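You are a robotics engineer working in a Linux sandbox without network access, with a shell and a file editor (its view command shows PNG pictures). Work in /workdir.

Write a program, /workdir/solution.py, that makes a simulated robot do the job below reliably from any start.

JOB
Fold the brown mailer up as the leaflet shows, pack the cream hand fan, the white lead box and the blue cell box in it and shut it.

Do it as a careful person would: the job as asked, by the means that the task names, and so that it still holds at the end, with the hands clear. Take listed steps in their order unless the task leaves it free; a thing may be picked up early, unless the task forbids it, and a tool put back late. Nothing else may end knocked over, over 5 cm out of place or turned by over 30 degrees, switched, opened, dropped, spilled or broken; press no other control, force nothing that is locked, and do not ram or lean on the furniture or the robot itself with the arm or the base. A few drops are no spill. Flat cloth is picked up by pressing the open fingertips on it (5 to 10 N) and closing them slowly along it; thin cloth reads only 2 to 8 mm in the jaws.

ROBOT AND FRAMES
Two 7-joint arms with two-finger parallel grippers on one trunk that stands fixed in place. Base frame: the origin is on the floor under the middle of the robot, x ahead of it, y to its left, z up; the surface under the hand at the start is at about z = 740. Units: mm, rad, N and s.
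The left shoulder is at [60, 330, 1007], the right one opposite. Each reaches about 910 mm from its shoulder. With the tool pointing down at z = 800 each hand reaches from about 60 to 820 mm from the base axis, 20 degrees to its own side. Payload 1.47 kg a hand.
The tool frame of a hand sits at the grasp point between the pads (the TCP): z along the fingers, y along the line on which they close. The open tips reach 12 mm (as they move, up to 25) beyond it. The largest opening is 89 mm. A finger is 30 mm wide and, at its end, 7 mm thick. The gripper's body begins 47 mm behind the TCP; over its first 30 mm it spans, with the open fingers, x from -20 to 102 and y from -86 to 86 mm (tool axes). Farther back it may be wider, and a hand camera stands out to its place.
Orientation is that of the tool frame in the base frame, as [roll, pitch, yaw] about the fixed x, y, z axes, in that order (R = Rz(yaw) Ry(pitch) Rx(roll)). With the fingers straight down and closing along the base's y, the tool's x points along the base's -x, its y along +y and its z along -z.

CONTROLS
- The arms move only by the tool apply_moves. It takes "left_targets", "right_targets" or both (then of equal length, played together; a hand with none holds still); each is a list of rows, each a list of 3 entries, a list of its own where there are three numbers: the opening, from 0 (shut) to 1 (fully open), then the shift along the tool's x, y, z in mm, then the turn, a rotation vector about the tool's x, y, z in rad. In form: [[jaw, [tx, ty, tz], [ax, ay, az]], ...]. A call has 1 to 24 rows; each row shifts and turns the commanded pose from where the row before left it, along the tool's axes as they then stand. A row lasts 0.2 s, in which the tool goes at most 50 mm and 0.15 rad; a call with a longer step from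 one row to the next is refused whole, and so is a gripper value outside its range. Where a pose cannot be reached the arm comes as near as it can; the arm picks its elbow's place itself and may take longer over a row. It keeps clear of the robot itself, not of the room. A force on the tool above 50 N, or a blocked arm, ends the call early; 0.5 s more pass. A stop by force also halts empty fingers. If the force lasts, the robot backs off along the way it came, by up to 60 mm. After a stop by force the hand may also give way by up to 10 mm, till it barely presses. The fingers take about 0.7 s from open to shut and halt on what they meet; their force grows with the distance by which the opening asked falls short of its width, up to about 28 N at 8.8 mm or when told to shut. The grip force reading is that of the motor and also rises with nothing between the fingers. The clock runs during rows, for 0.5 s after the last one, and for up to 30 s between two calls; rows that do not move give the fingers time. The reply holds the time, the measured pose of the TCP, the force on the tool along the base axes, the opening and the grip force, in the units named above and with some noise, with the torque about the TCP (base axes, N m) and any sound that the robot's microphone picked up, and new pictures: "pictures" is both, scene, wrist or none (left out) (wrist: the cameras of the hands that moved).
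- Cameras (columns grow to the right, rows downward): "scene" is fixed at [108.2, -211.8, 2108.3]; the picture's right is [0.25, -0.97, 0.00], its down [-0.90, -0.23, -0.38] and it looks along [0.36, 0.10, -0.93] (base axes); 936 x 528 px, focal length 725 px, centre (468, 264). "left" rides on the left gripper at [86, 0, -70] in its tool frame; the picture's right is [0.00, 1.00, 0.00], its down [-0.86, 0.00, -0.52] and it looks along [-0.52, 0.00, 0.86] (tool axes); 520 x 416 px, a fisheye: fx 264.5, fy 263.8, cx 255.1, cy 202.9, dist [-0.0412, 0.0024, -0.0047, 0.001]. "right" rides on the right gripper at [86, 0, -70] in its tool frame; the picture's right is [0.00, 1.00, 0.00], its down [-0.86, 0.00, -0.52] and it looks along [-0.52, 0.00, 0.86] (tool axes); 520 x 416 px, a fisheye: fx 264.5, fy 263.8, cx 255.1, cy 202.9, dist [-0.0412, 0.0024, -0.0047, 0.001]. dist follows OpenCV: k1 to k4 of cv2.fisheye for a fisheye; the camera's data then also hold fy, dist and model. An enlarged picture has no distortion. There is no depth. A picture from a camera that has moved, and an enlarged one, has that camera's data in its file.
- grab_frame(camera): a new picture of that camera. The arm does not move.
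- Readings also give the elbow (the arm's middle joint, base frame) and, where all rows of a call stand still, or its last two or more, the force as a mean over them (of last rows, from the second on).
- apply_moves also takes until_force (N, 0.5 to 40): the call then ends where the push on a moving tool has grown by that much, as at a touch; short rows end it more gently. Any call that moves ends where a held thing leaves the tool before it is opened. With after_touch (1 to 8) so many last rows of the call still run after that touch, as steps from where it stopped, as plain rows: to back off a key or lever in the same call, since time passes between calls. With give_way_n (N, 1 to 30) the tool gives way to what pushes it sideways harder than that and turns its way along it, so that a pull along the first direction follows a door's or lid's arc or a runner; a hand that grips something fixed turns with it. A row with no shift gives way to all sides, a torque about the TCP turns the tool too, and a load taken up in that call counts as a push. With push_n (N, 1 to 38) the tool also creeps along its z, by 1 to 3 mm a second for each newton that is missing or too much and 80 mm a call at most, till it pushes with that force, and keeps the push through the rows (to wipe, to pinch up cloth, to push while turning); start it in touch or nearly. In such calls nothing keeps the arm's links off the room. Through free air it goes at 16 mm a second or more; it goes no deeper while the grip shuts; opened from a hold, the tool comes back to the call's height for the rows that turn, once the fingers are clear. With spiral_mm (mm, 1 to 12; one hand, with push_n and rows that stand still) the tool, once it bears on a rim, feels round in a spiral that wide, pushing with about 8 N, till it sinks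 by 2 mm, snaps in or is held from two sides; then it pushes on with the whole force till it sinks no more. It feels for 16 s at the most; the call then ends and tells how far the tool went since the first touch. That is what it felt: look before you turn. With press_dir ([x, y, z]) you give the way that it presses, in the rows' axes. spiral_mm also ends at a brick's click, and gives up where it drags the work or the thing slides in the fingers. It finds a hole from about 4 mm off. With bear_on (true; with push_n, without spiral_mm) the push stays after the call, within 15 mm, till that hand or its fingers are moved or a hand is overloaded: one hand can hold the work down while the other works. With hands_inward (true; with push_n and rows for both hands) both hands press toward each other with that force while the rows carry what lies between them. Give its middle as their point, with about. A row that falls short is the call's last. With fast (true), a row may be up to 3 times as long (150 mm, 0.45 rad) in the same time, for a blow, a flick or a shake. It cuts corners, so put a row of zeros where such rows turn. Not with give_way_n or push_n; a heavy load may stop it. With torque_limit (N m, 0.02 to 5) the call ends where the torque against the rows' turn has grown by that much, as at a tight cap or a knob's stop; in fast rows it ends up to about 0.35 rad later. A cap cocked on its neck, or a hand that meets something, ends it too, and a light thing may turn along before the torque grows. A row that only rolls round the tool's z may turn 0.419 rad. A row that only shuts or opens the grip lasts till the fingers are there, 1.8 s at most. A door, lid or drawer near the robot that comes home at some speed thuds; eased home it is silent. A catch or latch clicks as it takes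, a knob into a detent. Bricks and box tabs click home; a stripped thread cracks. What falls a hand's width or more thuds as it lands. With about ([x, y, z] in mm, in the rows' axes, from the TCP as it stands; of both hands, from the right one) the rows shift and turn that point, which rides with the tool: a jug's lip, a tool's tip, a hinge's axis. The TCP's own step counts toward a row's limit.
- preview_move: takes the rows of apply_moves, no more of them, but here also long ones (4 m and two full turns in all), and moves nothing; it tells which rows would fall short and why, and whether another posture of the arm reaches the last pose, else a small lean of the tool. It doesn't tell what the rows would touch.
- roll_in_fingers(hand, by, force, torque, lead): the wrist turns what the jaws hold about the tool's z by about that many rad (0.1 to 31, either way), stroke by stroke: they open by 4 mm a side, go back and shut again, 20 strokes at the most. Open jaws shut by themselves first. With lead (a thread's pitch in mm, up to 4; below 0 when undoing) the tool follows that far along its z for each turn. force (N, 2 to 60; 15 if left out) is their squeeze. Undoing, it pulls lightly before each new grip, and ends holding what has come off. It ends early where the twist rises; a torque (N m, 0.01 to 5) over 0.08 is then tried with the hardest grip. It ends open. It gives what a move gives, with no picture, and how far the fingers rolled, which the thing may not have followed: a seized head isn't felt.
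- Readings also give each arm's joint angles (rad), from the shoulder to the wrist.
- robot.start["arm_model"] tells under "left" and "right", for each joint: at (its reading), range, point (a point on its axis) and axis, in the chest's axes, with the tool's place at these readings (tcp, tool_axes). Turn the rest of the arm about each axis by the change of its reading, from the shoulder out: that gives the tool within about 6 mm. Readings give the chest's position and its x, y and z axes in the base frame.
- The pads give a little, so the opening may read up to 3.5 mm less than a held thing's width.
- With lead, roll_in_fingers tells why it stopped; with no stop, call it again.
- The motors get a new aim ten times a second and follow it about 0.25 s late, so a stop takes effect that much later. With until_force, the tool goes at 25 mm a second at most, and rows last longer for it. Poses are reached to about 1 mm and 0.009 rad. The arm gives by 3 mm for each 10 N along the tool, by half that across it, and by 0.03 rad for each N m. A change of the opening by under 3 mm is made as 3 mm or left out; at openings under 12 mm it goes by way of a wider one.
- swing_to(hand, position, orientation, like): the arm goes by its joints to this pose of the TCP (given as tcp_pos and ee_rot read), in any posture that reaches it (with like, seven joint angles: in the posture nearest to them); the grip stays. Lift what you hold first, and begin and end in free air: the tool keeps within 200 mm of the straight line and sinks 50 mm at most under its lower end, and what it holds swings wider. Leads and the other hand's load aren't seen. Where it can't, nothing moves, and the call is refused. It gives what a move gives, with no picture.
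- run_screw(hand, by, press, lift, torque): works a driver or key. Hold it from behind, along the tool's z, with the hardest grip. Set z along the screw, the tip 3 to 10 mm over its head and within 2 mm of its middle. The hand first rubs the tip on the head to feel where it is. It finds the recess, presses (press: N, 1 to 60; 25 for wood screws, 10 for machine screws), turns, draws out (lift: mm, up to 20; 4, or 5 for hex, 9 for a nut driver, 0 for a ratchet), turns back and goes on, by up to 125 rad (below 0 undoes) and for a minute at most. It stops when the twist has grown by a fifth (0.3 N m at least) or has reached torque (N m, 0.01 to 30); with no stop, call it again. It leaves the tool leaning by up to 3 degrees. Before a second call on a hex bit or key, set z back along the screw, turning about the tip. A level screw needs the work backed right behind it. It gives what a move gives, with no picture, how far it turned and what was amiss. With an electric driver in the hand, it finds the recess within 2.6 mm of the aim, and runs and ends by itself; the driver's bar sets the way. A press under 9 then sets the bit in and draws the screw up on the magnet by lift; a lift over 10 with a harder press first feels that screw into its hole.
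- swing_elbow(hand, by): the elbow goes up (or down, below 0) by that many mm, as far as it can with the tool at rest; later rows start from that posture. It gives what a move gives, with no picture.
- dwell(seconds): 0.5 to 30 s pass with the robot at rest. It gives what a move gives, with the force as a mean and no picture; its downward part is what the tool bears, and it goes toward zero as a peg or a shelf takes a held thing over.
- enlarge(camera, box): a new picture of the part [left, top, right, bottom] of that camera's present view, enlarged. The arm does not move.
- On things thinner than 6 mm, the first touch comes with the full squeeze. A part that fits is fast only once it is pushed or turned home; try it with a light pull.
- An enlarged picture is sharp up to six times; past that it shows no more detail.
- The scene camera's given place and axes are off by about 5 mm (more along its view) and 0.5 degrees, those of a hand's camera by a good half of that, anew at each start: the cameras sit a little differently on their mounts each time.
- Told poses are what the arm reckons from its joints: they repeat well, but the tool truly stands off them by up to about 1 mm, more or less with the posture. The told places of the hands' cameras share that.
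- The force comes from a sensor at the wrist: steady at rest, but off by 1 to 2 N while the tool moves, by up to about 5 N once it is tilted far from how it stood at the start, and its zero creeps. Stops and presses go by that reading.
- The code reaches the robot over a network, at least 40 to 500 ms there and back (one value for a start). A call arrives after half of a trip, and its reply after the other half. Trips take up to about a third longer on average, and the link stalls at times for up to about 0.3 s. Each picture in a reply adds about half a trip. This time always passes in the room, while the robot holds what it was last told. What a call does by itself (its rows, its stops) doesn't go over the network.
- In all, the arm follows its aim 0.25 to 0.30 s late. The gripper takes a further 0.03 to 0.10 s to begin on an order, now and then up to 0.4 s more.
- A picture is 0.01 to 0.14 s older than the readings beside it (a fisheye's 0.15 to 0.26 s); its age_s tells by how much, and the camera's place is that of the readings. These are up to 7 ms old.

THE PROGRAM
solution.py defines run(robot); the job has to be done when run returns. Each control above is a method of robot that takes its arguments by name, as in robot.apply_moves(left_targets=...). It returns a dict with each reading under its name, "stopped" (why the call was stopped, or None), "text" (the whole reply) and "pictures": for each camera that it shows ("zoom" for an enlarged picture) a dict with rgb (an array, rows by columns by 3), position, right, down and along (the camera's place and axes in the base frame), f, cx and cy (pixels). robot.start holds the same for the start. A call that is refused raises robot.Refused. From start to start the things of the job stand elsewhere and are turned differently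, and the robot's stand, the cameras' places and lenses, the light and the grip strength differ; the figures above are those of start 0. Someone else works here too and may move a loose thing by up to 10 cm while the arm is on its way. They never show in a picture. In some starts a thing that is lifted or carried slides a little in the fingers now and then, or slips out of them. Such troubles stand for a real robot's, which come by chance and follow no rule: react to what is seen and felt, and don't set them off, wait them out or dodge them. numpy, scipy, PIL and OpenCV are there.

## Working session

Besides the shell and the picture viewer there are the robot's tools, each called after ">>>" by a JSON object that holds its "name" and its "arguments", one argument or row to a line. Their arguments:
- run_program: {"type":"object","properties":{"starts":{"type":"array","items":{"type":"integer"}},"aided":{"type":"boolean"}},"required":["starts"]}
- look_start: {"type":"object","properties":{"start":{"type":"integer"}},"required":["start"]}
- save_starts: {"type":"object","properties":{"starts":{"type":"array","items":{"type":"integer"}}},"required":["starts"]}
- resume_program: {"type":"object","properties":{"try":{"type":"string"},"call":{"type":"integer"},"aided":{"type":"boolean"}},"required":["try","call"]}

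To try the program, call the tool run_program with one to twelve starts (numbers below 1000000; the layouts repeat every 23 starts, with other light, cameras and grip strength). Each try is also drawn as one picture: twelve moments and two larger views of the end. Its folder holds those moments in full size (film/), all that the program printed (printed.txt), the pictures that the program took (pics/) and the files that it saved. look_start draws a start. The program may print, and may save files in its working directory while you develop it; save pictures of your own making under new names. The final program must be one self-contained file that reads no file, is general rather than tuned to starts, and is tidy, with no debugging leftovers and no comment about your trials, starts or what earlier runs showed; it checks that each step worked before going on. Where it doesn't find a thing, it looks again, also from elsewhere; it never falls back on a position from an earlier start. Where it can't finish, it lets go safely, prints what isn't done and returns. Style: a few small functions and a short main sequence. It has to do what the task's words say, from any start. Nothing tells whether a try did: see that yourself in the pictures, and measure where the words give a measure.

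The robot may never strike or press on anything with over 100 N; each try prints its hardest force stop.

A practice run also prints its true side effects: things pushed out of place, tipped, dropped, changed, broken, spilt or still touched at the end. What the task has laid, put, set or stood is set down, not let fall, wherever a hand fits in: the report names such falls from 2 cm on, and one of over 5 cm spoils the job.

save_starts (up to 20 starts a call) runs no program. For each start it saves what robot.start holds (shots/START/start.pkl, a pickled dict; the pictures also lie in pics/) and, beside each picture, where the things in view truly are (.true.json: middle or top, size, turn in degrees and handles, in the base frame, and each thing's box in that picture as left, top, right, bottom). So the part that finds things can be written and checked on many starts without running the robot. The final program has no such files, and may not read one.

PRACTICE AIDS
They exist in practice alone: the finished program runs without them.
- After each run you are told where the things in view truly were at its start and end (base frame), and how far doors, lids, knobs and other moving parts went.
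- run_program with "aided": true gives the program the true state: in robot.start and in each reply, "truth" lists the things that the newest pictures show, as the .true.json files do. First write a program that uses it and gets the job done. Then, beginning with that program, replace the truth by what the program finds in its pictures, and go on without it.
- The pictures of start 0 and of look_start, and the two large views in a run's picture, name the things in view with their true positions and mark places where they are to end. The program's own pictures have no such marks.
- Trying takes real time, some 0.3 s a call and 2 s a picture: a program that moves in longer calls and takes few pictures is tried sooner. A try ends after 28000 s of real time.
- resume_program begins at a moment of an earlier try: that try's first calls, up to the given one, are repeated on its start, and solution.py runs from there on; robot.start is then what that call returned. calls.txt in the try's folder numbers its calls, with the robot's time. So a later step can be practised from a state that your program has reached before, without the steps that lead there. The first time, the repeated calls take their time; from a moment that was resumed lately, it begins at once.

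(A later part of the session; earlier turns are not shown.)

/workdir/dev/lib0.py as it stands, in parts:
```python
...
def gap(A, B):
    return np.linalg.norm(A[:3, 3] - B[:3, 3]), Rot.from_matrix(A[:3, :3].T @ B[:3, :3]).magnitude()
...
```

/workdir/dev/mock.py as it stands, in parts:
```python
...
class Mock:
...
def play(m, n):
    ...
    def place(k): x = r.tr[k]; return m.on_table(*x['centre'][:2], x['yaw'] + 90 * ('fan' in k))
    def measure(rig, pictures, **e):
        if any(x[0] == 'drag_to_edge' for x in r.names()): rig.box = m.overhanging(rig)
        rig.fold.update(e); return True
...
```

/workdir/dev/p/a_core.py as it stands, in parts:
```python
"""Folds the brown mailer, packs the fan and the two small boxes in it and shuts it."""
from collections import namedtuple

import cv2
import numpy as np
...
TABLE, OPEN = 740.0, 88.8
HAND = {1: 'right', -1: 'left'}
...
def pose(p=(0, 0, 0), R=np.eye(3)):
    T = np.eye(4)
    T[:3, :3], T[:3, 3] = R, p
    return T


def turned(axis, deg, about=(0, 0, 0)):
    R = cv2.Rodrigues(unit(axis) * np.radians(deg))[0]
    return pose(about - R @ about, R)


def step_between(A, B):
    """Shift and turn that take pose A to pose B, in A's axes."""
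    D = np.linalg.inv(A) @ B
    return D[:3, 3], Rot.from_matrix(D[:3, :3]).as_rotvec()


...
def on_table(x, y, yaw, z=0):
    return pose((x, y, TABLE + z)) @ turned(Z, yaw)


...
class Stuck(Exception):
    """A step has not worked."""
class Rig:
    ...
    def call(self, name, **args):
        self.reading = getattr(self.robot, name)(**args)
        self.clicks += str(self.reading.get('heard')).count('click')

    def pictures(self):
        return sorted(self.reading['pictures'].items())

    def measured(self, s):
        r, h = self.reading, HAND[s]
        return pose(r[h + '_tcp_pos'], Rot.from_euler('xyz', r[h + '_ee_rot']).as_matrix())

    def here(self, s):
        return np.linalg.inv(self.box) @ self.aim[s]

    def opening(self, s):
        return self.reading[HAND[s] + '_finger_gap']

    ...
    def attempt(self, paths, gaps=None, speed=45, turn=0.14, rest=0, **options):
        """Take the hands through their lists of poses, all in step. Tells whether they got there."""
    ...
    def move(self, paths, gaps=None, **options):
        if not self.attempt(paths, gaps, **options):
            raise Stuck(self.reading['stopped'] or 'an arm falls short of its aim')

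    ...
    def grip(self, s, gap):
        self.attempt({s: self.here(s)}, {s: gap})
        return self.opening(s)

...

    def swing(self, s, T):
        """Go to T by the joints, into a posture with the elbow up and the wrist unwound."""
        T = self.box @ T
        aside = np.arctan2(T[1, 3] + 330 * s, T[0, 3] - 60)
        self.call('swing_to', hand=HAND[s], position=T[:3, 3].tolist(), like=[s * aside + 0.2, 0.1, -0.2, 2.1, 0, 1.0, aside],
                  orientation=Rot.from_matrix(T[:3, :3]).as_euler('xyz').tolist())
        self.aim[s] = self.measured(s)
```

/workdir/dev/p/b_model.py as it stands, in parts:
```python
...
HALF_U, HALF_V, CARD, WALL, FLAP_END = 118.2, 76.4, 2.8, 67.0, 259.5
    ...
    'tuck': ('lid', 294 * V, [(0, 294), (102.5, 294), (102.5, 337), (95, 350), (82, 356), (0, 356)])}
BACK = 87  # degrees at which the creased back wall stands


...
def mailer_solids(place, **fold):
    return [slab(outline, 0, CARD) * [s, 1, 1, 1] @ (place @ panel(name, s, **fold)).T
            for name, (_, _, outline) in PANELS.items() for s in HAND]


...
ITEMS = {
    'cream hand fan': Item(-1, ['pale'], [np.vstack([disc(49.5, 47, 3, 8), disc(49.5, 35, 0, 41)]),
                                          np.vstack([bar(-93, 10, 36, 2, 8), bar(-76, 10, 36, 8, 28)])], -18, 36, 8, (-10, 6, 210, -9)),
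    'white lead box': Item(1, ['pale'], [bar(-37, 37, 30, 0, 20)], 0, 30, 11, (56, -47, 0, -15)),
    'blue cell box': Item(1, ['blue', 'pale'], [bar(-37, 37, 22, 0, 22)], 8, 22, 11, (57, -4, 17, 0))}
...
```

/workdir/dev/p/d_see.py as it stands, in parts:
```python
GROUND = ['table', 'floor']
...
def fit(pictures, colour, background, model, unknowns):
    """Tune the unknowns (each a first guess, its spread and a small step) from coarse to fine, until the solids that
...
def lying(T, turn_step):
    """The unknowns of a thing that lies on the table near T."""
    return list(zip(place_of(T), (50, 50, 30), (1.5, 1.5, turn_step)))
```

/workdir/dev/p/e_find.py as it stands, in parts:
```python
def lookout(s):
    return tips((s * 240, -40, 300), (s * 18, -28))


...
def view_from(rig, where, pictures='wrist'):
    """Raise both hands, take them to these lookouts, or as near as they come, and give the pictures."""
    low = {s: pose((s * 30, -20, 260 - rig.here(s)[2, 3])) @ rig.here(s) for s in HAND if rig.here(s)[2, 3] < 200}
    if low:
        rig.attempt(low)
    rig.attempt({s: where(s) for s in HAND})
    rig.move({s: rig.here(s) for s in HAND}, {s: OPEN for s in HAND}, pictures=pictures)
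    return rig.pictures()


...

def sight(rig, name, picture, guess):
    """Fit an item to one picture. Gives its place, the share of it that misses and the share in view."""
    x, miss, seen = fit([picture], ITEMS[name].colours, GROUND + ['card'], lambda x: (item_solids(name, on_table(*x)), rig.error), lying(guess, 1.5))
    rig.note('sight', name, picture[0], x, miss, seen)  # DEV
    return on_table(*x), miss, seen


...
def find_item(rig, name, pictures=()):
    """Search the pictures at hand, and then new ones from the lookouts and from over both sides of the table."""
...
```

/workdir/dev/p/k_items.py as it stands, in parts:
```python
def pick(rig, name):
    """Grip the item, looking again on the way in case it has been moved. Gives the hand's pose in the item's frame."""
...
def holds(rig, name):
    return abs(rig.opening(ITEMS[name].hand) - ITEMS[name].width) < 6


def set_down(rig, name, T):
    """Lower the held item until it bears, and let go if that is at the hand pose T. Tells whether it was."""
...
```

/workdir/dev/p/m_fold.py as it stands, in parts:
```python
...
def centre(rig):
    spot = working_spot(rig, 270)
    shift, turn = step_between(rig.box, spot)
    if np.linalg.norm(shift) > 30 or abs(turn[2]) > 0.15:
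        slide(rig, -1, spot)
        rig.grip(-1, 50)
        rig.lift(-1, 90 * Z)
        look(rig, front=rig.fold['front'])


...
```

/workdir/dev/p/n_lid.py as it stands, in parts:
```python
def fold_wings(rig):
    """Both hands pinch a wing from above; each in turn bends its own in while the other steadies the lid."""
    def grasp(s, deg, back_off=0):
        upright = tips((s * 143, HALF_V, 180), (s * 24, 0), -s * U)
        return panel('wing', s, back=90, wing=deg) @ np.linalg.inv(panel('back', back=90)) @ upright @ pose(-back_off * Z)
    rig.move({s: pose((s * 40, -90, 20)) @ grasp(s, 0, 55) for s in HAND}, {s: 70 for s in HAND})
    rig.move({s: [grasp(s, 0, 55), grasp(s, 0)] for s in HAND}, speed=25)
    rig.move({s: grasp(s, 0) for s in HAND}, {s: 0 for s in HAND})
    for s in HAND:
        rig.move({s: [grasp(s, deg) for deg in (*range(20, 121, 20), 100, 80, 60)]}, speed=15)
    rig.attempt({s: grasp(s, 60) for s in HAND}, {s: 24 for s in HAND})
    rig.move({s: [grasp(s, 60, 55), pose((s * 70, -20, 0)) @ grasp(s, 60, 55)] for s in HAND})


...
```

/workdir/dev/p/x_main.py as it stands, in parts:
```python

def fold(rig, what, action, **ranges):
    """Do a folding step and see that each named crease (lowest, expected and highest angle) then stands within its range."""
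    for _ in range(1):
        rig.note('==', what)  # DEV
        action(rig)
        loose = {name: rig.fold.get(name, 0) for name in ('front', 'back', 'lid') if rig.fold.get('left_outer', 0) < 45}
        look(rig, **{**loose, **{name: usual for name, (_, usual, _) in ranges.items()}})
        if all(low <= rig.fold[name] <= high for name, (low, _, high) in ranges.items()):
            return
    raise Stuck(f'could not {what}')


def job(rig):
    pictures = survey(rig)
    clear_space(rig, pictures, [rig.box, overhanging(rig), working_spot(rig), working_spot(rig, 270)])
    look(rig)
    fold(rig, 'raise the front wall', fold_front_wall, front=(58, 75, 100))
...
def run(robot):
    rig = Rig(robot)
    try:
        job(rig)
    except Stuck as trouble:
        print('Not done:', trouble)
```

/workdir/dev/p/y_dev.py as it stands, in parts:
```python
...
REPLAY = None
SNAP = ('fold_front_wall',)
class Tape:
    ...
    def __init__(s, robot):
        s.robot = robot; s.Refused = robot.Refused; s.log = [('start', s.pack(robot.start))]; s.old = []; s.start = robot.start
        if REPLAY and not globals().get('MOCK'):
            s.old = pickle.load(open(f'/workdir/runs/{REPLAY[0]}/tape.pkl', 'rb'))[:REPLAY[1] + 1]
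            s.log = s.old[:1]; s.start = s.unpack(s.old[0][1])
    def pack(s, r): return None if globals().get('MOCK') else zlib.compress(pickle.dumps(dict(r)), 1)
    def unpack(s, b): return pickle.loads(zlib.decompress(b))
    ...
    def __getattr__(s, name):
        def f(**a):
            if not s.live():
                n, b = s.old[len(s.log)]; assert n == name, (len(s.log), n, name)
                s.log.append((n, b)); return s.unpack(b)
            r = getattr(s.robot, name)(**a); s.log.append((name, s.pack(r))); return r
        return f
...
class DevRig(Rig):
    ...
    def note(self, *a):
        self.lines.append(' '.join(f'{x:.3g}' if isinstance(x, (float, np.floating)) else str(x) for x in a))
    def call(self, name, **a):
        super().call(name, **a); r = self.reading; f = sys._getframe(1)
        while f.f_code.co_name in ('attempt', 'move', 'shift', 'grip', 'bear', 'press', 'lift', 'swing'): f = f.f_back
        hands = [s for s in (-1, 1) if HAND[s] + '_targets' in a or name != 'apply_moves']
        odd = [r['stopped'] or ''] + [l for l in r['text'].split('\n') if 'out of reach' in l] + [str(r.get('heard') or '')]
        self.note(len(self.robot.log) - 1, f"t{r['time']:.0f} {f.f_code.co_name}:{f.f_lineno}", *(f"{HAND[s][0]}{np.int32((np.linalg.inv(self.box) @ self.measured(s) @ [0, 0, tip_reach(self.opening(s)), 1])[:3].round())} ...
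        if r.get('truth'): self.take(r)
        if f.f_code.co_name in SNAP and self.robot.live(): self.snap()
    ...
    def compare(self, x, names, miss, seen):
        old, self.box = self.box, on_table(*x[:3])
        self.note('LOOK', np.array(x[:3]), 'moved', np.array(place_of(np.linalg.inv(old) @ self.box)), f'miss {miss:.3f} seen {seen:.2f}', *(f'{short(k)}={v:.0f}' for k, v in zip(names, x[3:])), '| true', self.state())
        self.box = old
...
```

```bash
cd /workdir; cp -r dev/p dev/old/p053; python3 - <<'E'
def sub(p,a,b):
    p='dev/p/'+p+'.py'; s=open(p).read(); assert a in s,(p,a); open(p,'w').write(s.replace(a,b))
def cut(p,a,b,new):
    p='dev/p/'+p+'.py'; s=open(p).read(); i=s.index(a); j=s.index(b,i) if b else len(s); open(p,'w').write(s[:i]+new+s[j:])
sub('a_core','''        self.reading = getattr(self.robot, name)(**args)
''','''        try:
            self.reading = getattr(self.robot, name)(**args)
        except self.robot.Refused as why:
            raise Stuck(f'{name} was refused: {why}')
''')
sub('a_core','''    def swing(self''','''    def raise_elbow(self, s):
        with suppress(Stuck):
            self.call('swing_elbow', hand=HAND[s], by=200)

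    def let_go(self):
        """Free both hands from whatever they touch or pinch, and draw them back along their fingers."""
        for s in HAND:
            self.aim[s] = self.measured(s)
            if self.gap[s] == 0 and self.opening(s) > 1.5:
                self.grip(s, self.opening(s) + 20)
        for s in sorted(HAND, key=lambda s: -self.here(s)[2, 3]):
            self.attempt({s: self.here(s) @ pose(-70 * Z)}, speed=20)

    def swing(self''')
sub('a_core','from collections import namedtuple\n','from collections import namedtuple\nfrom contextlib import suppress\n')
sub('b_model',"BACK = 87  # degrees at which the creased back wall stands\n","")
sub('e_find','''    rig.move({s: rig.here(s) for s in HAND}, {s: OPEN for s in HAND}, pictures=pictures)''','''    for s in HAND:
        rig.raise_elbow(s)
    rig.attempt({s: rig.here(s) for s in HAND}, {s: OPEN for s in HAND}, pictures=pictures)''')
cut('e_find','def measure','def sight','''def measure(rig, pictures, expected):
    """Fit the mailer's place and the named creases, from their expected and their former angles. Tells whether it fits."""
    def model(x):
        return mailer_solids(on_table(*x[:3]), **{**rig.fold, **dict(zip(expected, x[3:]))}), rig.error
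    place = rig.box
    for angles in [expected.values(), [rig.fold.get(name, 0) for name in expected]] * 2:
        x, miss, seen = fit(pictures, ['card'], GROUND, model, lying(place, 0.5) + [(deg, 20, 2) for deg in angles])
        rig.compare(x, expected, miss, seen)  # DEV
        place = on_table(*x[:3])
        if miss < 0.04 and seen > 0.3:
            rig.box = place
            rig.fold.update(zip(expected, x[3:]))
            return True
    return False


def look(rig, **expected):
    """Measure the mailer from the lookouts: the named creases, and those that can still swing."""
    loose = ['lid'] if rig.fold.get('left_outer', 0) > 80 else ['lid', 'front', 'back']
    expected = {**{name: rig.fold.get(name, 0) for name in loose}, **expected}
    if not any(measure(rig, view_from(rig, where), expected) for where in (lookout, outer_lookout)):
        raise Stuck('the mailer does not look as it should')


''')
sub('m_fold',"look(rig, front=rig.fold['front'])","look(rig, back=90)")
cut('k_items','def pack',None,'''def lies_at(rig, name, place):
    """Whether the picture just taken shows the item near this place."""
    found, miss, seen = sight(rig, name, rig.pictures()[0], place)
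    shift, turn = step_between(place, found)
    rig.note('lies', shift, np.degrees(turn[2]), miss, seen)  # DEV
    rig.items[name] = found
    return miss < 0.3 and seen > 0.3 and np.linalg.norm(shift) < 18 and abs(turn[2]) < 0.25


def pack(rig, name):
    s, (u, v, turn, lean) = ITEMS[name].hand, ITEMS[name].berth
    berth = pose((u, v, CARD)) @ turned(Z, turn)
    for _ in range(4):
        hold = pick(rig, name)
        there = berth @ turned(U, lean) @ hold
        way = [pose(88 * Z) @ rig.here(s), pose((s * 300, -20, 88)) @ turned(Z, 90 - s * 45) @ hold, pose(85 * Z) @ there]
        laid = rig.attempt({s: way}, speed=35, rest=1) and set_down(rig, name, there)
        if holds(rig, name) and not laid:
            raise Stuck(f'the {name} does not go into the mailer')
        rig.move({s: rig.here(s) @ pose(-85 * Z)}, speed=25, rest=1, pictures='wrist')
        done = laid and lies_at(rig, name, rig.box @ berth)
        pictures = rig.pictures()
        rig.move({s: [pose((s * 100, -30, 40)) @ rig.here(s), lookout(s)]})
        if done:
            return
        find_item(rig, name, pictures)
    raise Stuck(f'the {name} does not stay in its place')
''')
cut('x_main','def fold(','def job','''def fold(rig, what, action, **ranges):
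    """Do a folding step until each named crease (lowest, expected and highest angle) stands within its range."""
    for _ in range(3):
        rig.note('==', what)  # DEV
        try:
            action(rig)
        except Stuck as trouble:
            print(f'Trouble in trying to {what}:', trouble)
            rig.let_go()
        look(rig, **{name: usual for name, (_, usual, _) in ranges.items()})
        if all(low <= rig.fold[name] <= high for name, (low, _, high) in ranges.items()):
            return
    raise Stuck(f'could not {what}')


''')
sub('x_main',"        print('Not done:', trouble)","        print('Not done:', trouble)\n        rig.let_go()")
sub('y_dev',"SNAP = ('fold_front_wall',)","SNAP = ()")
sub('y_dev',"""        super().call(name, **a); r = self.reading""","""        try: super().call(name, **a)
        except Stuck as e: self.note('!! refused', str(e)[:150]); raise
        r = self.reading""")
sub('y_dev',"odd = [r['stopped'] or '']","odd = [(r['stopped'] or '').replace('as much as was asked', 'asked.')[:90]]")
sub('y_dev',"""            r = getattr(s.robot, name)(**a); s.log""","""            try: r = getattr(s.robot, name)(**a)
            except s.Refused as e: s.refused.append((len(s.log), name, str(e))); raise
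            s.log""")
sub('y_dev',"s.robot = robot; s.Refused","s.refused = []; s.robot = robot; s.Refused")
E
sed -i 's/def measure(rig, pictures, \*\*e)/def measure(rig, pictures, e)/' dev/mock.py; sed -i 's/grep -v "as much as was asked"/grep -v -E "was asked|by asked"/' dev/lg; dev/mk; cd dev; python3 mock.py 5
```

```text
5 350 437s 245 calls 1 parked {} 
```

>>> {"name": "run_program", "arguments": {
  "starts": [1,6,2,3,4,7],
  "aided": true
}}

```text
start 1: the program ran to its end; ended at 572 s after 278 calls; force stops 0; side effects: none; picture: runs/054_start1/film.png
truly, at the start (base frame, mm): brown mailer middle [350.0, 66.0, 741.0], turned -97.0 degrees; cream hand fan middle [414.0, 423.0, 761.0], turned -58.0 degrees; brown mailer inside top [354.0, 66.0, 743.0], turned -97.0 degrees; white lead box middle [612.0, -282.0, 750.0], turned -119.0 degrees; blue cell box middle [356.0, -295.0, 751.0], turned -147.0 degrees; brown mailer right back ear middle [440.0, -96.0, 741.0], turned to 0.0 degrees (shut 90.0, open 0.0); brown mailer right wall top middle [326.0, -122.0, 741.0], turned to 0.0 degrees (shut 90.0, open 0.0); brown mailer right lid wing middle [553.0, -93.0, 741.0], turned to 0.0 degrees (shut 90.0, open 0.0); brown mailer right outer wall middle [331.0, -85.0, 741.0], turned to 0.0 degrees (shut 90.0, open 0.0); brown mailer right inner wall middle [322.0, -159.0, 741.0], turned to 0.0 degrees (shut 90.0, open 0.0); brown mailer left back ear middle [476.0, 201.0, 741.0], turned to 0.0 degrees (shut 90.0, open 0.0); brown mailer left outer wall middle [368.0, 217.0, 741.0], turned to 0.0 degrees (shut 90.0, open 0.0); brown mailer left wall top middle [373.0, 255.0, 741.0], turned to 0.0 degrees (shut 90.0, open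 0.0); brown mailer back wall middle [459.0, 53.0, 741.0], turned to -0.0 degrees (shut 90.0, open 0.0); brown mailer left inner wall middle [377.0, 291.0, 741.0], turned to 0.0 degrees (shut 90.0, open 0.0); brown mailer left lid wing middle [586.0, 171.0, 741.0], turned to 0.0 degrees (shut 90.0, open 0.0)
truly, at the end (base frame, mm): brown mailer right wall top middle [447.0, -119.0, 810.0], turned to 86.1 degrees (shut 90.0, open 0.0); brown mailer left wall top middle [453.0, 112.0, 810.0], turned to 86.3 degrees (shut 90.0, open 0.0); brown mailer right lid wing middle [446.0, -108.0, 782.0], turned to 94.8 degrees (shut 90.0, open 0.0); brown mailer right outer wall middle [447.0, -122.0, 776.0], turned to 89.6 degrees (shut 90.0, open 0.0); brown mailer left outer wall middle [453.0, 115.0, 776.0], turned to 89.6 degrees (shut 90.0, open 0.0); brown mailer left lid wing middle [451.0, 100.0, 782.0], turned to 98.6 degrees (shut 90.0, open 0.0); brown mailer right inner wall middle [447.0, -115.0, 776.0], turned to 93.3 degrees (shut 90.0, open 0.0); brown mailer left inner wall middle [453.0, 108.0, 776.0], turned to 93.1 degrees (shut 90.0, open 0.0); brown mailer lid middle [450.0, -3.0, 808.0], turned to 90.1 degrees (shut 90.0, open 0.0); brown mailer tuck flap middle [376.0, -2.0, 776.0], turned to 89.6 degrees (shut 90.0, open 0.0); brown mailer front wall middle [373.0, -2.0, 775.0], turned to 89.2 degrees (shut 90.0, open 0.0); brown mailer back wall middle [526.0, -5.0, 776.0], turned to 91.1 degrees (shut 90.0, open 0.0)
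truly, parts that move: brown mailer right back ear turns from 90 (shut) to 0 (open) degrees: 0 at the start, -77.2 to 163.6 on the way, 89.7 at the end; brown mailer right wall top turns from 90 (shut) to 0 (open) degrees: 0 at the start, 0 to 98.4 on the way, 86.1 at the end; brown mailer right lid wing turns from 90 (shut) to 0 (open) degrees: 0 at the start, -0.1 to 172 on the way, 94.8 at the end; brown mailer right outer wall turns from 90 (shut) to 0 (open) degrees: 0 at the start, -0.1 to 89.9 on the way, 89.6 at the end; brown mailer right inner wall turns from 90 (shut) to 0 (open) degrees: 0 at the start, 0 to 108.4 on the way, 93.3 at the end; brown mailer left back ear turns from 90 (shut) to 0 (open) degrees: 0 at the start, -77.2 to 157.3 on the way, 89.7 at the end; brown mailer left outer wall turns from 90 (shut) to 0 (open) degrees: 0 at the start, -0.1 to 90.1 on the way, 89.6 at the end; brown mailer left wall top turns from 90 (shut) to 0 (open) degrees: 0 at the start, 0 to 98.8 on the way, 86.3 at the end
['== shut the lid'] 932s real

start 6: the program ran to its end; ended at 219 s after 120 calls; force stops 0; side effects: none; picture: runs/054_start6/film.png
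truly, at the start (base frame, mm): brown mailer middle [530.0, -21.0, 741.0], turned -84.0 degrees; cream hand fan middle [668.0, 297.0, 761.0], turned -102.0 degrees; brown mailer inside top [534.0, -20.0, 743.0], turned -84.0 degrees; white lead box middle [662.0, -371.0, 750.0], turned 111.0 degrees; blue cell box middle [692.0, -220.0, 751.0], turned -122.0 degrees; brown mailer left front ear middle [407.0, 118.0, 741.0], turned to -0.0 degrees (shut 90.0, open 0.0); brown mailer left outer wall middle [515.0, 131.0, 741.0], turned to 0.0 degrees (shut 90.0, open 0.0); brown mailer left wall top middle [511.0, 168.0, 741.0], turned to 0.0 degrees (shut 90.0, open 0.0); brown mailer left inner wall middle [508.0, 205.0, 741.0], turned to 0.0 degrees (shut 90.0, open 0.0); brown mailer front wall middle [420.0, -32.0, 741.0], turned to 0.0 degrees (shut 90.0, open 0.0); brown mailer left back ear middle [624.0, 139.0, 741.0], turned to 0.0 degrees (shut 90.0, open 0.0); brown mailer back wall middle [640.0, -10.0, 741.0], turned to -0.0 degrees (shut 90.0, open 0.0); brown mailer right front ear middle [436.0, -181.0, 741.0], turned to -0.0 degrees (shut 90.0, open 0.0); brown mailer right outer wall middle [545.0, -172.0, 741.0], turned to 0.0 degrees (shut 90.0, open 0.0); brown mailer right wall top middle [549.0, -210.0, 741.0], turned to 0.0 degrees (shut 90.0, open 0.0); brown mailer right inner wall middle [552.0, -246.0, 741.0], turned to 0.0 degrees (shut 90.0, open 0.0)
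truly, at the end (base frame, mm): brown mailer middle [538.0, -17.0, 741.0], turned -89.0 degrees; cream hand fan middle [648.0, 429.0, 761.0], turned -101.0 degrees; brown mailer inside top [542.0, -17.0, 743.0], turned -89.0 degrees; white lead box middle [662.0, -371.0, 750.0], turned 111.0 degrees; blue cell box middle [573.0, -360.0, 751.0], turned -122.0 degrees; brown mailer right inner wall middle [543.0, -244.0, 742.0], turned to -0.0 degrees (shut 90.0, open 0.0); brown mailer left inner wall middle [532.0, 209.0, 742.0], turned to -0.0 degrees (shut 90.0, open 0.0); brown mailer right wall top middle [542.0, -207.0, 742.0], turned to -0.0 degrees (shut 90.0, open 0.0); brown mailer left front ear middle [425.0, 130.0, 742.0], turned to 0.1 degrees (shut 90.0, open 0.0); brown mailer left wall top middle [533.0, 173.0, 742.0], turned to -0.0 degrees (shut 90.0, open 0.0); brown mailer right front ear middle [432.0, -170.0, 742.0], turned to 0.0 degrees (shut 90.0, open 0.0); brown mailer right outer wall middle [541.0, -170.0, 742.0], turned to 0.0 degrees (shut 90.0, open 0.0); brown mailer left outer wall middle [534.0, 135.0, 742.0], turned to 0.0 degrees (shut 90.0, open 0.0); brown mailer right back ear middle [650.0, -165.0, 742.0], turned to 0.1 degrees (shut 90.0, open 0.0); brown mailer left back ear middle [643.0, 135.0, 742.0], turned to 0.0 degrees (shut 90.0, open 0.0)
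truly, parts that move: brown mailer left front ear turns from 90 (shut) to 0 (open) degrees: -0 at the start, -0 to 0.1 on the way, 0.1 at the end; brown mailer left outer wall turns from 90 (shut) to 0 (open) degrees: 0 at the start, 0 to 0 on the way, 0 at the end; brown mailer left wall top turns from 90 (shut) to 0 (open) degrees: 0 at the start, 0 to 0 on the way, -0 at the end; brown mailer left inner wall turns from 90 (shut) to 0 (open) degrees: 0 at the start, 0 to 0 on the way, -0 at the end; brown mailer front wall turns from 90 (shut) to 0 (open) degrees: 0 at the start, 0 to 0.1 on the way, 0.1 at the end; brown mailer left back ear turns from 90 (shut) to 0 (open) degrees: 0 at the start, 0 to 0 on the way, 0 at the end; brown mailer back wall turns from 90 (shut) to 0 (open) degrees: -0 at the start, -0 to -0 on the way, 0 at the end; brown mailer right front ear turns from 90 (shut) to 0 (open) degrees: -0 at the start, -0 to -0 on the way, 0 at the end
Not done: could not raise the front wall
['== raise the front wall'] 276s real

start 2: the program ran to its end; ended at 537 s after 245 calls; force stops 0; side effects: none; picture: runs/054_start2/film.png
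truly, at the start (base frame, mm): brown mailer middle [479.0, -7.0, 741.0], turned -65.0 degrees; cream hand fan middle [599.0, 348.0, 761.0], turned -94.0 degrees; brown mailer inside top [483.0, -6.0, 743.0], turned -65.0 degrees; white lead box middle [365.0, -250.0, 750.0], turned -66.0 degrees; blue cell box middle [475.0, -414.0, 751.0], turned -85.0 degrees; brown mailer right front ear middle [444.0, -190.0, 741.0], turned to -0.0 degrees (shut 90.0, open 0.0); brown mailer right outer wall middle [544.0, -145.0, 741.0], turned to 0.0 degrees (shut 90.0, open 0.0); brown mailer right wall top middle [560.0, -179.0, 741.0], turned to 0.0 degrees (shut 90.0, open 0.0); brown mailer left wall top middle [398.0, 164.0, 741.0], turned to 0.0 degrees (shut 90.0, open 0.0); brown mailer front wall middle [379.0, -54.0, 741.0], turned to 0.0 degrees (shut 90.0, open 0.0); brown mailer left outer wall middle [414.0, 131.0, 741.0], turned to 0.0 degrees (shut 90.0, open 0.0); brown mailer left inner wall middle [383.0, 198.0, 741.0], turned to 0.0 degrees (shut 90.0, open 0.0); brown mailer right inner wall middle [576.0, -213.0, 741.0], turned to 0.0 degrees (shut 90.0, open 0.0); brown mailer left back ear middle [514.0, 175.0, 741.0], turned to 0.0 degrees (shut 90.0, open 0.0); brown mailer left front ear middle [316.0, 82.0, 741.0], turned to -0.0 degrees (shut 90.0, open 0.0); brown mailer right back ear middle [642.0, -97.0, 741.0], turned to 0.0 degrees (shut 90.0, open 0.0)
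truly, at the end (base frame, mm): brown mailer right wall top middle [466.0, -106.0, 810.0], turned to 85.0 degrees (shut 90.0, open 0.0); brown mailer left wall top middle [456.0, 124.0, 810.0], turned to 86.7 degrees (shut 90.0, open 0.0); brown mailer right outer wall middle [466.0, -110.0, 776.0], turned to 89.6 degrees (shut 90.0, open 0.0); brown mailer right lid wing middle [464.0, -97.0, 782.0], turned to 93.6 degrees (shut 90.0, open 0.0); brown mailer left outer wall middle [456.0, 127.0, 776.0], turned to 89.6 degrees (shut 90.0, open 0.0); brown mailer left lid wing middle [455.0, 111.0, 782.0], turned to 101.3 degrees (shut 90.0, open 0.0); brown mailer right inner wall middle [465.0, -103.0, 777.0], turned to 94.4 degrees (shut 90.0, open 0.0); brown mailer left inner wall middle [456.0, 120.0, 776.0], turned to 92.7 degrees (shut 90.0, open 0.0); brown mailer lid middle [461.0, 9.0, 808.0], turned to 90.3 degrees (shut 90.0, open 0.0); brown mailer front wall middle [384.0, 6.0, 775.0], turned to 89.2 degrees (shut 90.0, open 0.0); brown mailer tuck flap middle [387.0, 6.0, 775.0], turned to 89.3 degrees (shut 90.0, open 0.0); brown mailer back wall middle [536.0, 12.0, 776.0], turned to 91.1 degrees (shut 90.0, open 0.0)
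truly, parts that move: brown mailer right front ear turns from 90 (shut) to 0 (open) degrees: -0 at the start, -14.9 to 158.9 on the way, 89.6 at the end; brown mailer right outer wall turns from 90 (shut) to 0 (open) degrees: 0 at the start, -0.1 to 89.9 on the way, 89.6 at the end; brown mailer right wall top turns from 90 (shut) to 0 (open) degrees: 0 at the start, 0 to 97.7 on the way, 85 at the end; brown mailer left wall top turns from 90 (shut) to 0 (open) degrees: 0 at the start, 0 to 99 on the way, 86.7 at the end; brown mailer front wall turns from 90 (shut) to 0 (open) degrees: 0 at the start, 0 to 142.3 on the way, 89.2 at the end; brown mailer left outer wall turns from 90 (shut) to 0 (open) degrees: 0 at the start, -0.1 to 90.1 on the way, 89.6 at the end; brown mailer left inner wall turns from 90 (shut) to 0 (open) degrees: 0 at the start, 0 to 107 on the way, 92.7 at the end; brown mailer right inner wall turns from 90 (shut) to 0 (open) degrees: 0 at the start, 0 to 108 on the way, 94.4 at the end
['== shut the lid'] 859s real

start 3: the program ran to its end; ended at 549 s after 234 calls; force stops 0; side effects: none; picture: runs/054_start3/film.png
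truly, at the start (base frame, mm): brown mailer middle [428.0, -12.0, 741.0], turned -78.0 degrees; cream hand fan middle [591.0, 342.0, 761.0], turned -105.0 degrees; brown mailer inside top [432.0, -11.0, 743.0], turned -78.0 degrees; white lead box middle [666.0, -202.0, 750.0], turned 45.0 degrees; blue cell box middle [502.0, -318.0, 751.0], turned -153.0 degrees; brown mailer left outer wall middle [396.0, 137.0, 741.0], turned to 0.0 degrees (shut 90.0, open 0.0); brown mailer left wall top middle [388.0, 174.0, 741.0], turned to 0.0 degrees (shut 90.0, open 0.0); brown mailer left back ear middle [504.0, 158.0, 741.0], turned to 0.0 degrees (shut 90.0, open 0.0); brown mailer left inner wall middle [381.0, 210.0, 741.0], turned to 0.0 degrees (shut 90.0, open 0.0); brown mailer left front ear middle [290.0, 112.0, 741.0], turned to -0.0 degrees (shut 90.0, open 0.0); brown mailer back wall middle [537.0, 11.0, 741.0], turned to -0.0 degrees (shut 90.0, open 0.0); brown mailer right wall top middle [468.0, -197.0, 741.0], turned to 0.0 degrees (shut 90.0, open 0.0); brown mailer right outer wall middle [461.0, -161.0, 741.0], turned to 0.0 degrees (shut 90.0, open 0.0); brown mailer right front ear middle [353.0, -181.0, 741.0], turned to -0.0 degrees (shut 90.0, open 0.0); brown mailer right inner wall middle [476.0, -233.0, 741.0], turned to 0.0 degrees (shut 90.0, open 0.0); brown mailer left lid wing middle [617.0, 165.0, 741.0], turned to 0.0 degrees (shut 90.0, open 0.0)
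truly, at the end (base frame, mm): brown mailer middle [453.0, 5.0, 741.0], turned -89.0 degrees; cream hand fan middle [456.0, 15.0, 764.0], turned 36.0 degrees; brown mailer inside top [457.0, 5.0, 743.0], turned -89.0 degrees; white lead box middle [406.0, -52.0, 753.0], turned -89.0 degrees; blue cell box middle [449.0, -53.0, 754.0], turned 107.0 degrees; brown mailer left lid wing middle [529.0, 139.0, 887.0], turned to 1.3 degrees (shut 90.0, open 0.0); brown mailer right lid wing middle [529.0, -127.0, 887.0], turned to 8.8 degrees (shut 90.0, open 0.0); brown mailer tuck flap middle [533.0, 6.0, 990.0], turned to 0.0 degrees (shut 90.0, open 0.0); brown mailer left wall top middle [451.0, 120.0, 810.0], turned to 87.2 degrees (shut 90.0, open 0.0); brown mailer right wall top middle [454.0, -110.0, 810.0], turned to 86.2 degrees (shut 90.0, open 0.0); brown mailer left outer wall middle [451.0, 123.0, 776.0], turned to 89.6 degrees (shut 90.0, open 0.0); brown mailer right outer wall middle [454.0, -114.0, 776.0], turned to 89.6 degrees (shut 90.0, open 0.0); brown mailer left inner wall middle [451.0, 116.0, 776.0], turned to 92.2 degrees (shut 90.0, open 0.0); brown mailer right inner wall middle [454.0, -107.0, 776.0], turned to 93.1 degrees (shut 90.0, open 0.0); brown mailer lid middle [531.0, 6.0, 884.0], turned to -0.2 degrees (shut 90.0, open 0.0); brown mailer front wall middle [376.0, 4.0, 775.0], turned to 89.5 degrees (shut 90.0, open 0.0)
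truly, parts that move: brown mailer left outer wall turns from 90 (shut) to 0 (open) degrees: 0 at the start, -0.1 to 90.1 on the way, 89.6 at the end; brown mailer left wall top turns from 90 (shut) to 0 (open) degrees: 0 at the start, 0 to 99 on the way, 87.2 at the end; brown mailer left back ear turns from 90 (shut) to 0 (open) degrees: 0 at the start, -72.7 to 157.7 on the way, 89.6 at the end; brown mailer left inner wall turns from 90 (shut) to 0 (open) degrees: 0 at the start, 0 to 107.3 on the way, 92.2 at the end; brown mailer left front ear turns from 90 (shut) to 0 (open) degrees: -0 at the start, -9.4 to 157.6 on the way, 89.6 at the end; brown mailer back wall turns from 90 (shut) to 0 (open) degrees: -0 at the start, -0.1 to 160.6 on the way, 89.2 at the end; brown mailer right wall top turns from 90 (shut) to 0 (open) degrees: 0 at the start, 0 to 97.8 on the way, 86.2 at the end; brown mailer right outer wall turns from 90 (shut) to 0 (open) degrees: 0 at the start, 0 to 89.9 on the way, 89.6 at the end
Not done: the blue cell box is not to be seen
['== blue cell box'] 865s real

start 4: the program ran to its end; ended at 445 s after 215 calls; force stops 0; side effects: none; picture: runs/054_start4/film.png
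truly, at the start (base frame, mm): brown mailer middle [452.0, 93.0, 741.0], turned -78.0 degrees; cream hand fan middle [442.0, 408.0, 761.0], turned -61.0 degrees; brown mailer inside top [456.0, 94.0, 743.0], turned -78.0 degrees; white lead box middle [655.0, -174.0, 750.0], turned -120.0 degrees; blue cell box middle [485.0, -258.0, 751.0], turned -162.0 degrees; brown mailer right inner wall middle [499.0, -129.0, 741.0], turned to 0.0 degrees (shut 90.0, open 0.0); brown mailer right wall top middle [491.0, -93.0, 741.0], turned to 0.0 degrees (shut 90.0, open 0.0); brown mailer right front ear middle [376.0, -76.0, 741.0], turned to -0.0 degrees (shut 90.0, open 0.0); brown mailer right outer wall middle [484.0, -56.0, 741.0], turned to 0.0 degrees (shut 90.0, open 0.0); brown mailer left outer wall middle [420.0, 242.0, 741.0], turned to 0.0 degrees (shut 90.0, open 0.0); brown mailer left wall top middle [413.0, 279.0, 741.0], turned to 0.0 degrees (shut 90.0, open 0.0); brown mailer left front ear middle [314.0, 217.0, 741.0], turned to -0.0 degrees (shut 90.0, open 0.0); brown mailer right back ear middle [590.0, -31.0, 741.0], turned to 0.0 degrees (shut 90.0, open 0.0); brown mailer left back ear middle [528.0, 262.0, 741.0], turned to 0.0 degrees (shut 90.0, open 0.0); brown mailer left inner wall middle [405.0, 315.0, 741.0], turned to 0.0 degrees (shut 90.0, open 0.0); brown mailer front wall middle [344.0, 70.0, 741.0], turned to 0.0 degrees (shut 90.0, open 0.0)
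truly, at the end (base frame, mm): brown mailer middle [344.0, 383.0, 741.0], turned -158.0 degrees; cream hand fan middle [336.0, 374.0, 764.0], turned -36.0 degrees; brown mailer inside top [345.0, 379.0, 743.0], turned -158.0 degrees; white lead box middle [677.0, -342.0, 750.0], turned -120.0 degrees; blue cell box middle [518.0, -347.0, 751.0], turned -161.0 degrees; brown mailer right lid wing middle [245.0, 272.0, 886.0], turned to 10.5 degrees (shut 90.0, open 0.0); brown mailer tuck flap middle [368.0, 320.0, 990.0], turned to 0.0 degrees (shut 90.0, open 0.0); brown mailer lid middle [370.0, 316.0, 884.0], turned to 1.5 degrees (shut 90.0, open 0.0); brown mailer right wall top middle [237.0, 340.0, 810.0], turned to 86.2 degrees (shut 90.0, open 0.0); brown mailer right inner wall middle [240.0, 342.0, 776.0], turned to 93.2 degrees (shut 90.0, open 0.0); brown mailer right outer wall middle [233.0, 339.0, 776.0], turned to 89.6 degrees (shut 90.0, open 0.0); brown mailer back wall middle [372.0, 312.0, 776.0], turned to 91.1 degrees (shut 90.0, open 0.0); brown mailer left lid wing middle [493.0, 365.0, 887.0], turned to 1.3 degrees (shut 90.0, open 0.0); brown mailer front wall middle [315.0, 454.0, 775.0], turned to 89.4 degrees (shut 90.0, open 0.0); brown mailer left wall top middle [451.0, 425.0, 810.0], turned to 87.3 degrees (shut 90.0, open 0.0); brown mailer left inner wall middle [447.0, 424.0, 776.0], turned to 92.1 degrees (shut 90.0, open 0.0)
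truly, parts that move: brown mailer right inner wall turns from 90 (shut) to 0 (open) degrees: 0 at the start, 0 to 106.7 on the way, 93.2 at the end; brown mailer right wall top turns from 90 (shut) to 0 (open) degrees: 0 at the start, 0 to 98.6 on the way, 86.2 at the end; brown mailer right front ear turns from 90 (shut) to 0 (open) degrees: -0 at the start, -9.8 to 158.5 on the way, 89.6 at the end; brown mailer right outer wall turns from 90 (shut) to 0 (open) degrees: 0 at the start, -0.1 to 90 on the way, 89.6 at the end; brown mailer left outer wall turns from 90 (shut) to 0 (open) degrees: 0 at the start, -0.1 to 90.1 on the way, 89.6 at the end; brown mailer left wall top turns from 90 (shut) to 0 (open) degrees: 0 at the start, 0 to 99 on the way, 87.3 at the end; brown mailer left front ear turns from 90 (shut) to 0 (open) degrees: -0 at the start, -9.8 to 157 on the way, 89.6 at the end; brown mailer right back ear turns from 90 (shut) to 0 (open) degrees: 0 at the start, -75.2 to 161.7 on the way, 89.6 at the end
Not done: an arm falls short of its aim
['== white lead box'] 710s real

start 7: the program ran to its end; ended at 482 s after 238 calls; force stops 1, the hardest at 50 N; side effects: none; picture: runs/054_start7/film.png
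truly, at the start (base frame, mm): brown mailer middle [495.0, 70.0, 741.0], turned -87.0 degrees; cream hand fan middle [539.0, 416.0, 761.0], turned -115.0 degrees; brown mailer inside top [499.0, 70.0, 743.0], turned -87.0 degrees; white lead box middle [433.0, -248.0, 750.0], turned 146.0 degrees; blue cell box middle [538.0, -222.0, 751.0], turned -4.0 degrees; brown mailer left inner wall middle [482.0, 296.0, 741.0], turned to 0.0 degrees (shut 90.0, open 0.0); brown mailer left wall top middle [484.0, 260.0, 741.0], turned to 0.0 degrees (shut 90.0, open 0.0); brown mailer left outer wall middle [486.0, 222.0, 741.0], turned to 0.0 degrees (shut 90.0, open 0.0); brown mailer right wall top middle [506.0, -119.0, 741.0], turned to 0.0 degrees (shut 90.0, open 0.0); brown mailer right front ear middle [395.0, -86.0, 741.0], turned to -0.0 degrees (shut 90.0, open 0.0); brown mailer right outer wall middle [504.0, -82.0, 741.0], turned to 0.0 degrees (shut 90.0, open 0.0); brown mailer right inner wall middle [508.0, -156.0, 741.0], turned to 0.0 degrees (shut 90.0, open 0.0); brown mailer left front ear middle [377.0, 213.0, 741.0], turned to -0.0 degrees (shut 90.0, open 0.0); brown mailer left back ear middle [595.0, 226.0, 741.0], turned to 0.0 degrees (shut 90.0, open 0.0); brown mailer right back ear middle [613.0, -73.0, 741.0], turned to 0.0 degrees (shut 90.0, open 0.0); brown mailer front wall middle [385.0, 64.0, 741.0], turned to 0.0 degrees (shut 90.0, open 0.0)
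truly, at the end (base frame, mm): brown mailer middle [452.0, 3.0, 742.0], turned -90.0 degrees; cream hand fan middle [539.0, 416.0, 761.0], turned -115.0 degrees; brown mailer inside top [456.0, 3.0, 743.0], turned -90.0 degrees; white lead box middle [615.0, -315.0, 750.0], turned 146.0 degrees; blue cell box middle [569.0, -380.0, 751.0], turned -3.0 degrees; brown mailer right front ear middle [365.0, -147.0, 773.0], turned to -0.8 degrees (shut 90.0, open 0.0); brown mailer left front ear middle [364.0, 152.0, 773.0], turned to 0.0 degrees (shut 90.0, open 0.0); brown mailer left inner wall middle [451.0, 230.0, 743.0], turned to 1.1 degrees (shut 90.0, open 0.0); brown mailer right inner wall middle [453.0, -224.0, 742.0], turned to -0.0 degrees (shut 90.0, open 0.0); brown mailer right wall top middle [453.0, -187.0, 742.0], turned to -0.1 degrees (shut 90.0, open 0.0); brown mailer left wall top middle [451.0, 193.0, 742.0], turned to 1.1 degrees (shut 90.0, open 0.0); brown mailer right outer wall middle [452.0, -150.0, 742.0], turned to 0.1 degrees (shut 90.0, open 0.0); brown mailer left outer wall middle [451.0, 155.0, 742.0], turned to -0.0 degrees (shut 90.0, open 0.0); brown mailer left back ear middle [559.0, 153.0, 750.0], turned to 0.8 degrees (shut 90.0, open 0.0); brown mailer right back ear middle [561.0, -146.0, 749.0], turned to 0.2 degrees (shut 90.0, open 0.0); brown mailer front wall middle [364.0, 3.0, 774.0], turned to 70.5 degrees (shut 90.0, open 0.0)
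truly, parts that move: brown mailer left inner wall turns from 90 (shut) to 0 (open) degrees: 0 at the start, 0 to 7.9 on the way, 1.1 at the end; brown mailer left wall top turns from 90 (shut) to 0 (open) degrees: 0 at the start, 0 to 8.8 on the way, 1.1 at the end; brown mailer left outer wall turns from 90 (shut) to 0 (open) degrees: 0 at the start, -0.1 to 1.7 on the way, -0 at the end; brown mailer right wall top turns from 90 (shut) to 0 (open) degrees: 0 at the start, -0.1 to 0 on the way, -0.1 at the end; brown mailer right front ear turns from 90 (shut) to 0 (open) degrees: -0 at the start, -5.3 to -0 on the way, -0.8 at the end; brown mailer right outer wall turns from 90 (shut) to 0 (open) degrees: 0 at the start, -0.1 to 0.4 on the way, 0.1 at the end; brown mailer right inner wall turns from 90 (shut) to 0 (open) degrees: 0 at the start, -0.1 to 0 on the way, -0 at the end; brown mailer left front ear turns from 90 (shut) to 0 (open) degrees: -0 at the start, -5.3 to 0.4 on the way, 0 at the end
Trouble in trying to raise the front wall: stopped in row 9 (left hand): the force on the tool passed its limit at 50 N (the readings are from after the stop); the commanded pose is now the measured one
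Not done: could not raise the back wall
['== raise the back wall'] 744s real
```

```bash
cd /workdir; ls; ls dev dev/p; wc -l dev/p/*.py; ls runs | tail -20
```

```text
__pycache__
dev
pics
runs
shots
solution.py
start0
dev:
blank.png
blankview.py
col.py
e1.py
e2.py
e3.py
e4.py
e5.py
e6.py
e7.py
e8.py
g1.png
g2.png
gripview.py
handview.py
jn.py
jv.py
kin_test.py
layout.py
leaf.png
lg
lib0.py
lidsim
m_fold_keep.py
minisim.py
mk
mk.sh
mock.py
msim.py
old
orthos.png
orthos.py
p
pr
rp
scenes0.png
scenes1.png
scenes2.png
scenes3.png
scenes_rest.png
sheet.png
sheet.py
survey.py
tape.py
v1.py
v2.py
v3.py
v4.py
v5.py
v6.py
vt.py

dev/p:
a_core.py
b_model.py
d_see.py
e_find.py
k_items.py
m_fold.py
n_lid.py
x_main.py
y_dev.py
  180 dev/p/a_core.py
   62 dev/p/b_model.py
  105 dev/p/d_see.py
  150 dev/p/e_find.py
  114 dev/p/k_items.py
  181 dev/p/m_fold.py
   65 dev/p/n_lid.py
   47 dev/p/x_main.py
   69 dev/p/y_dev.py
  973 total
048_start6
048_start8
049_start0
049_start5
050_start0
050_start5
050_start6
050_start8
051_start6
052_start1
053_start1
053_start15
053_start6
053_start8
054_start1
054_start2
054_start3
054_start4
054_start6
054_start7
```

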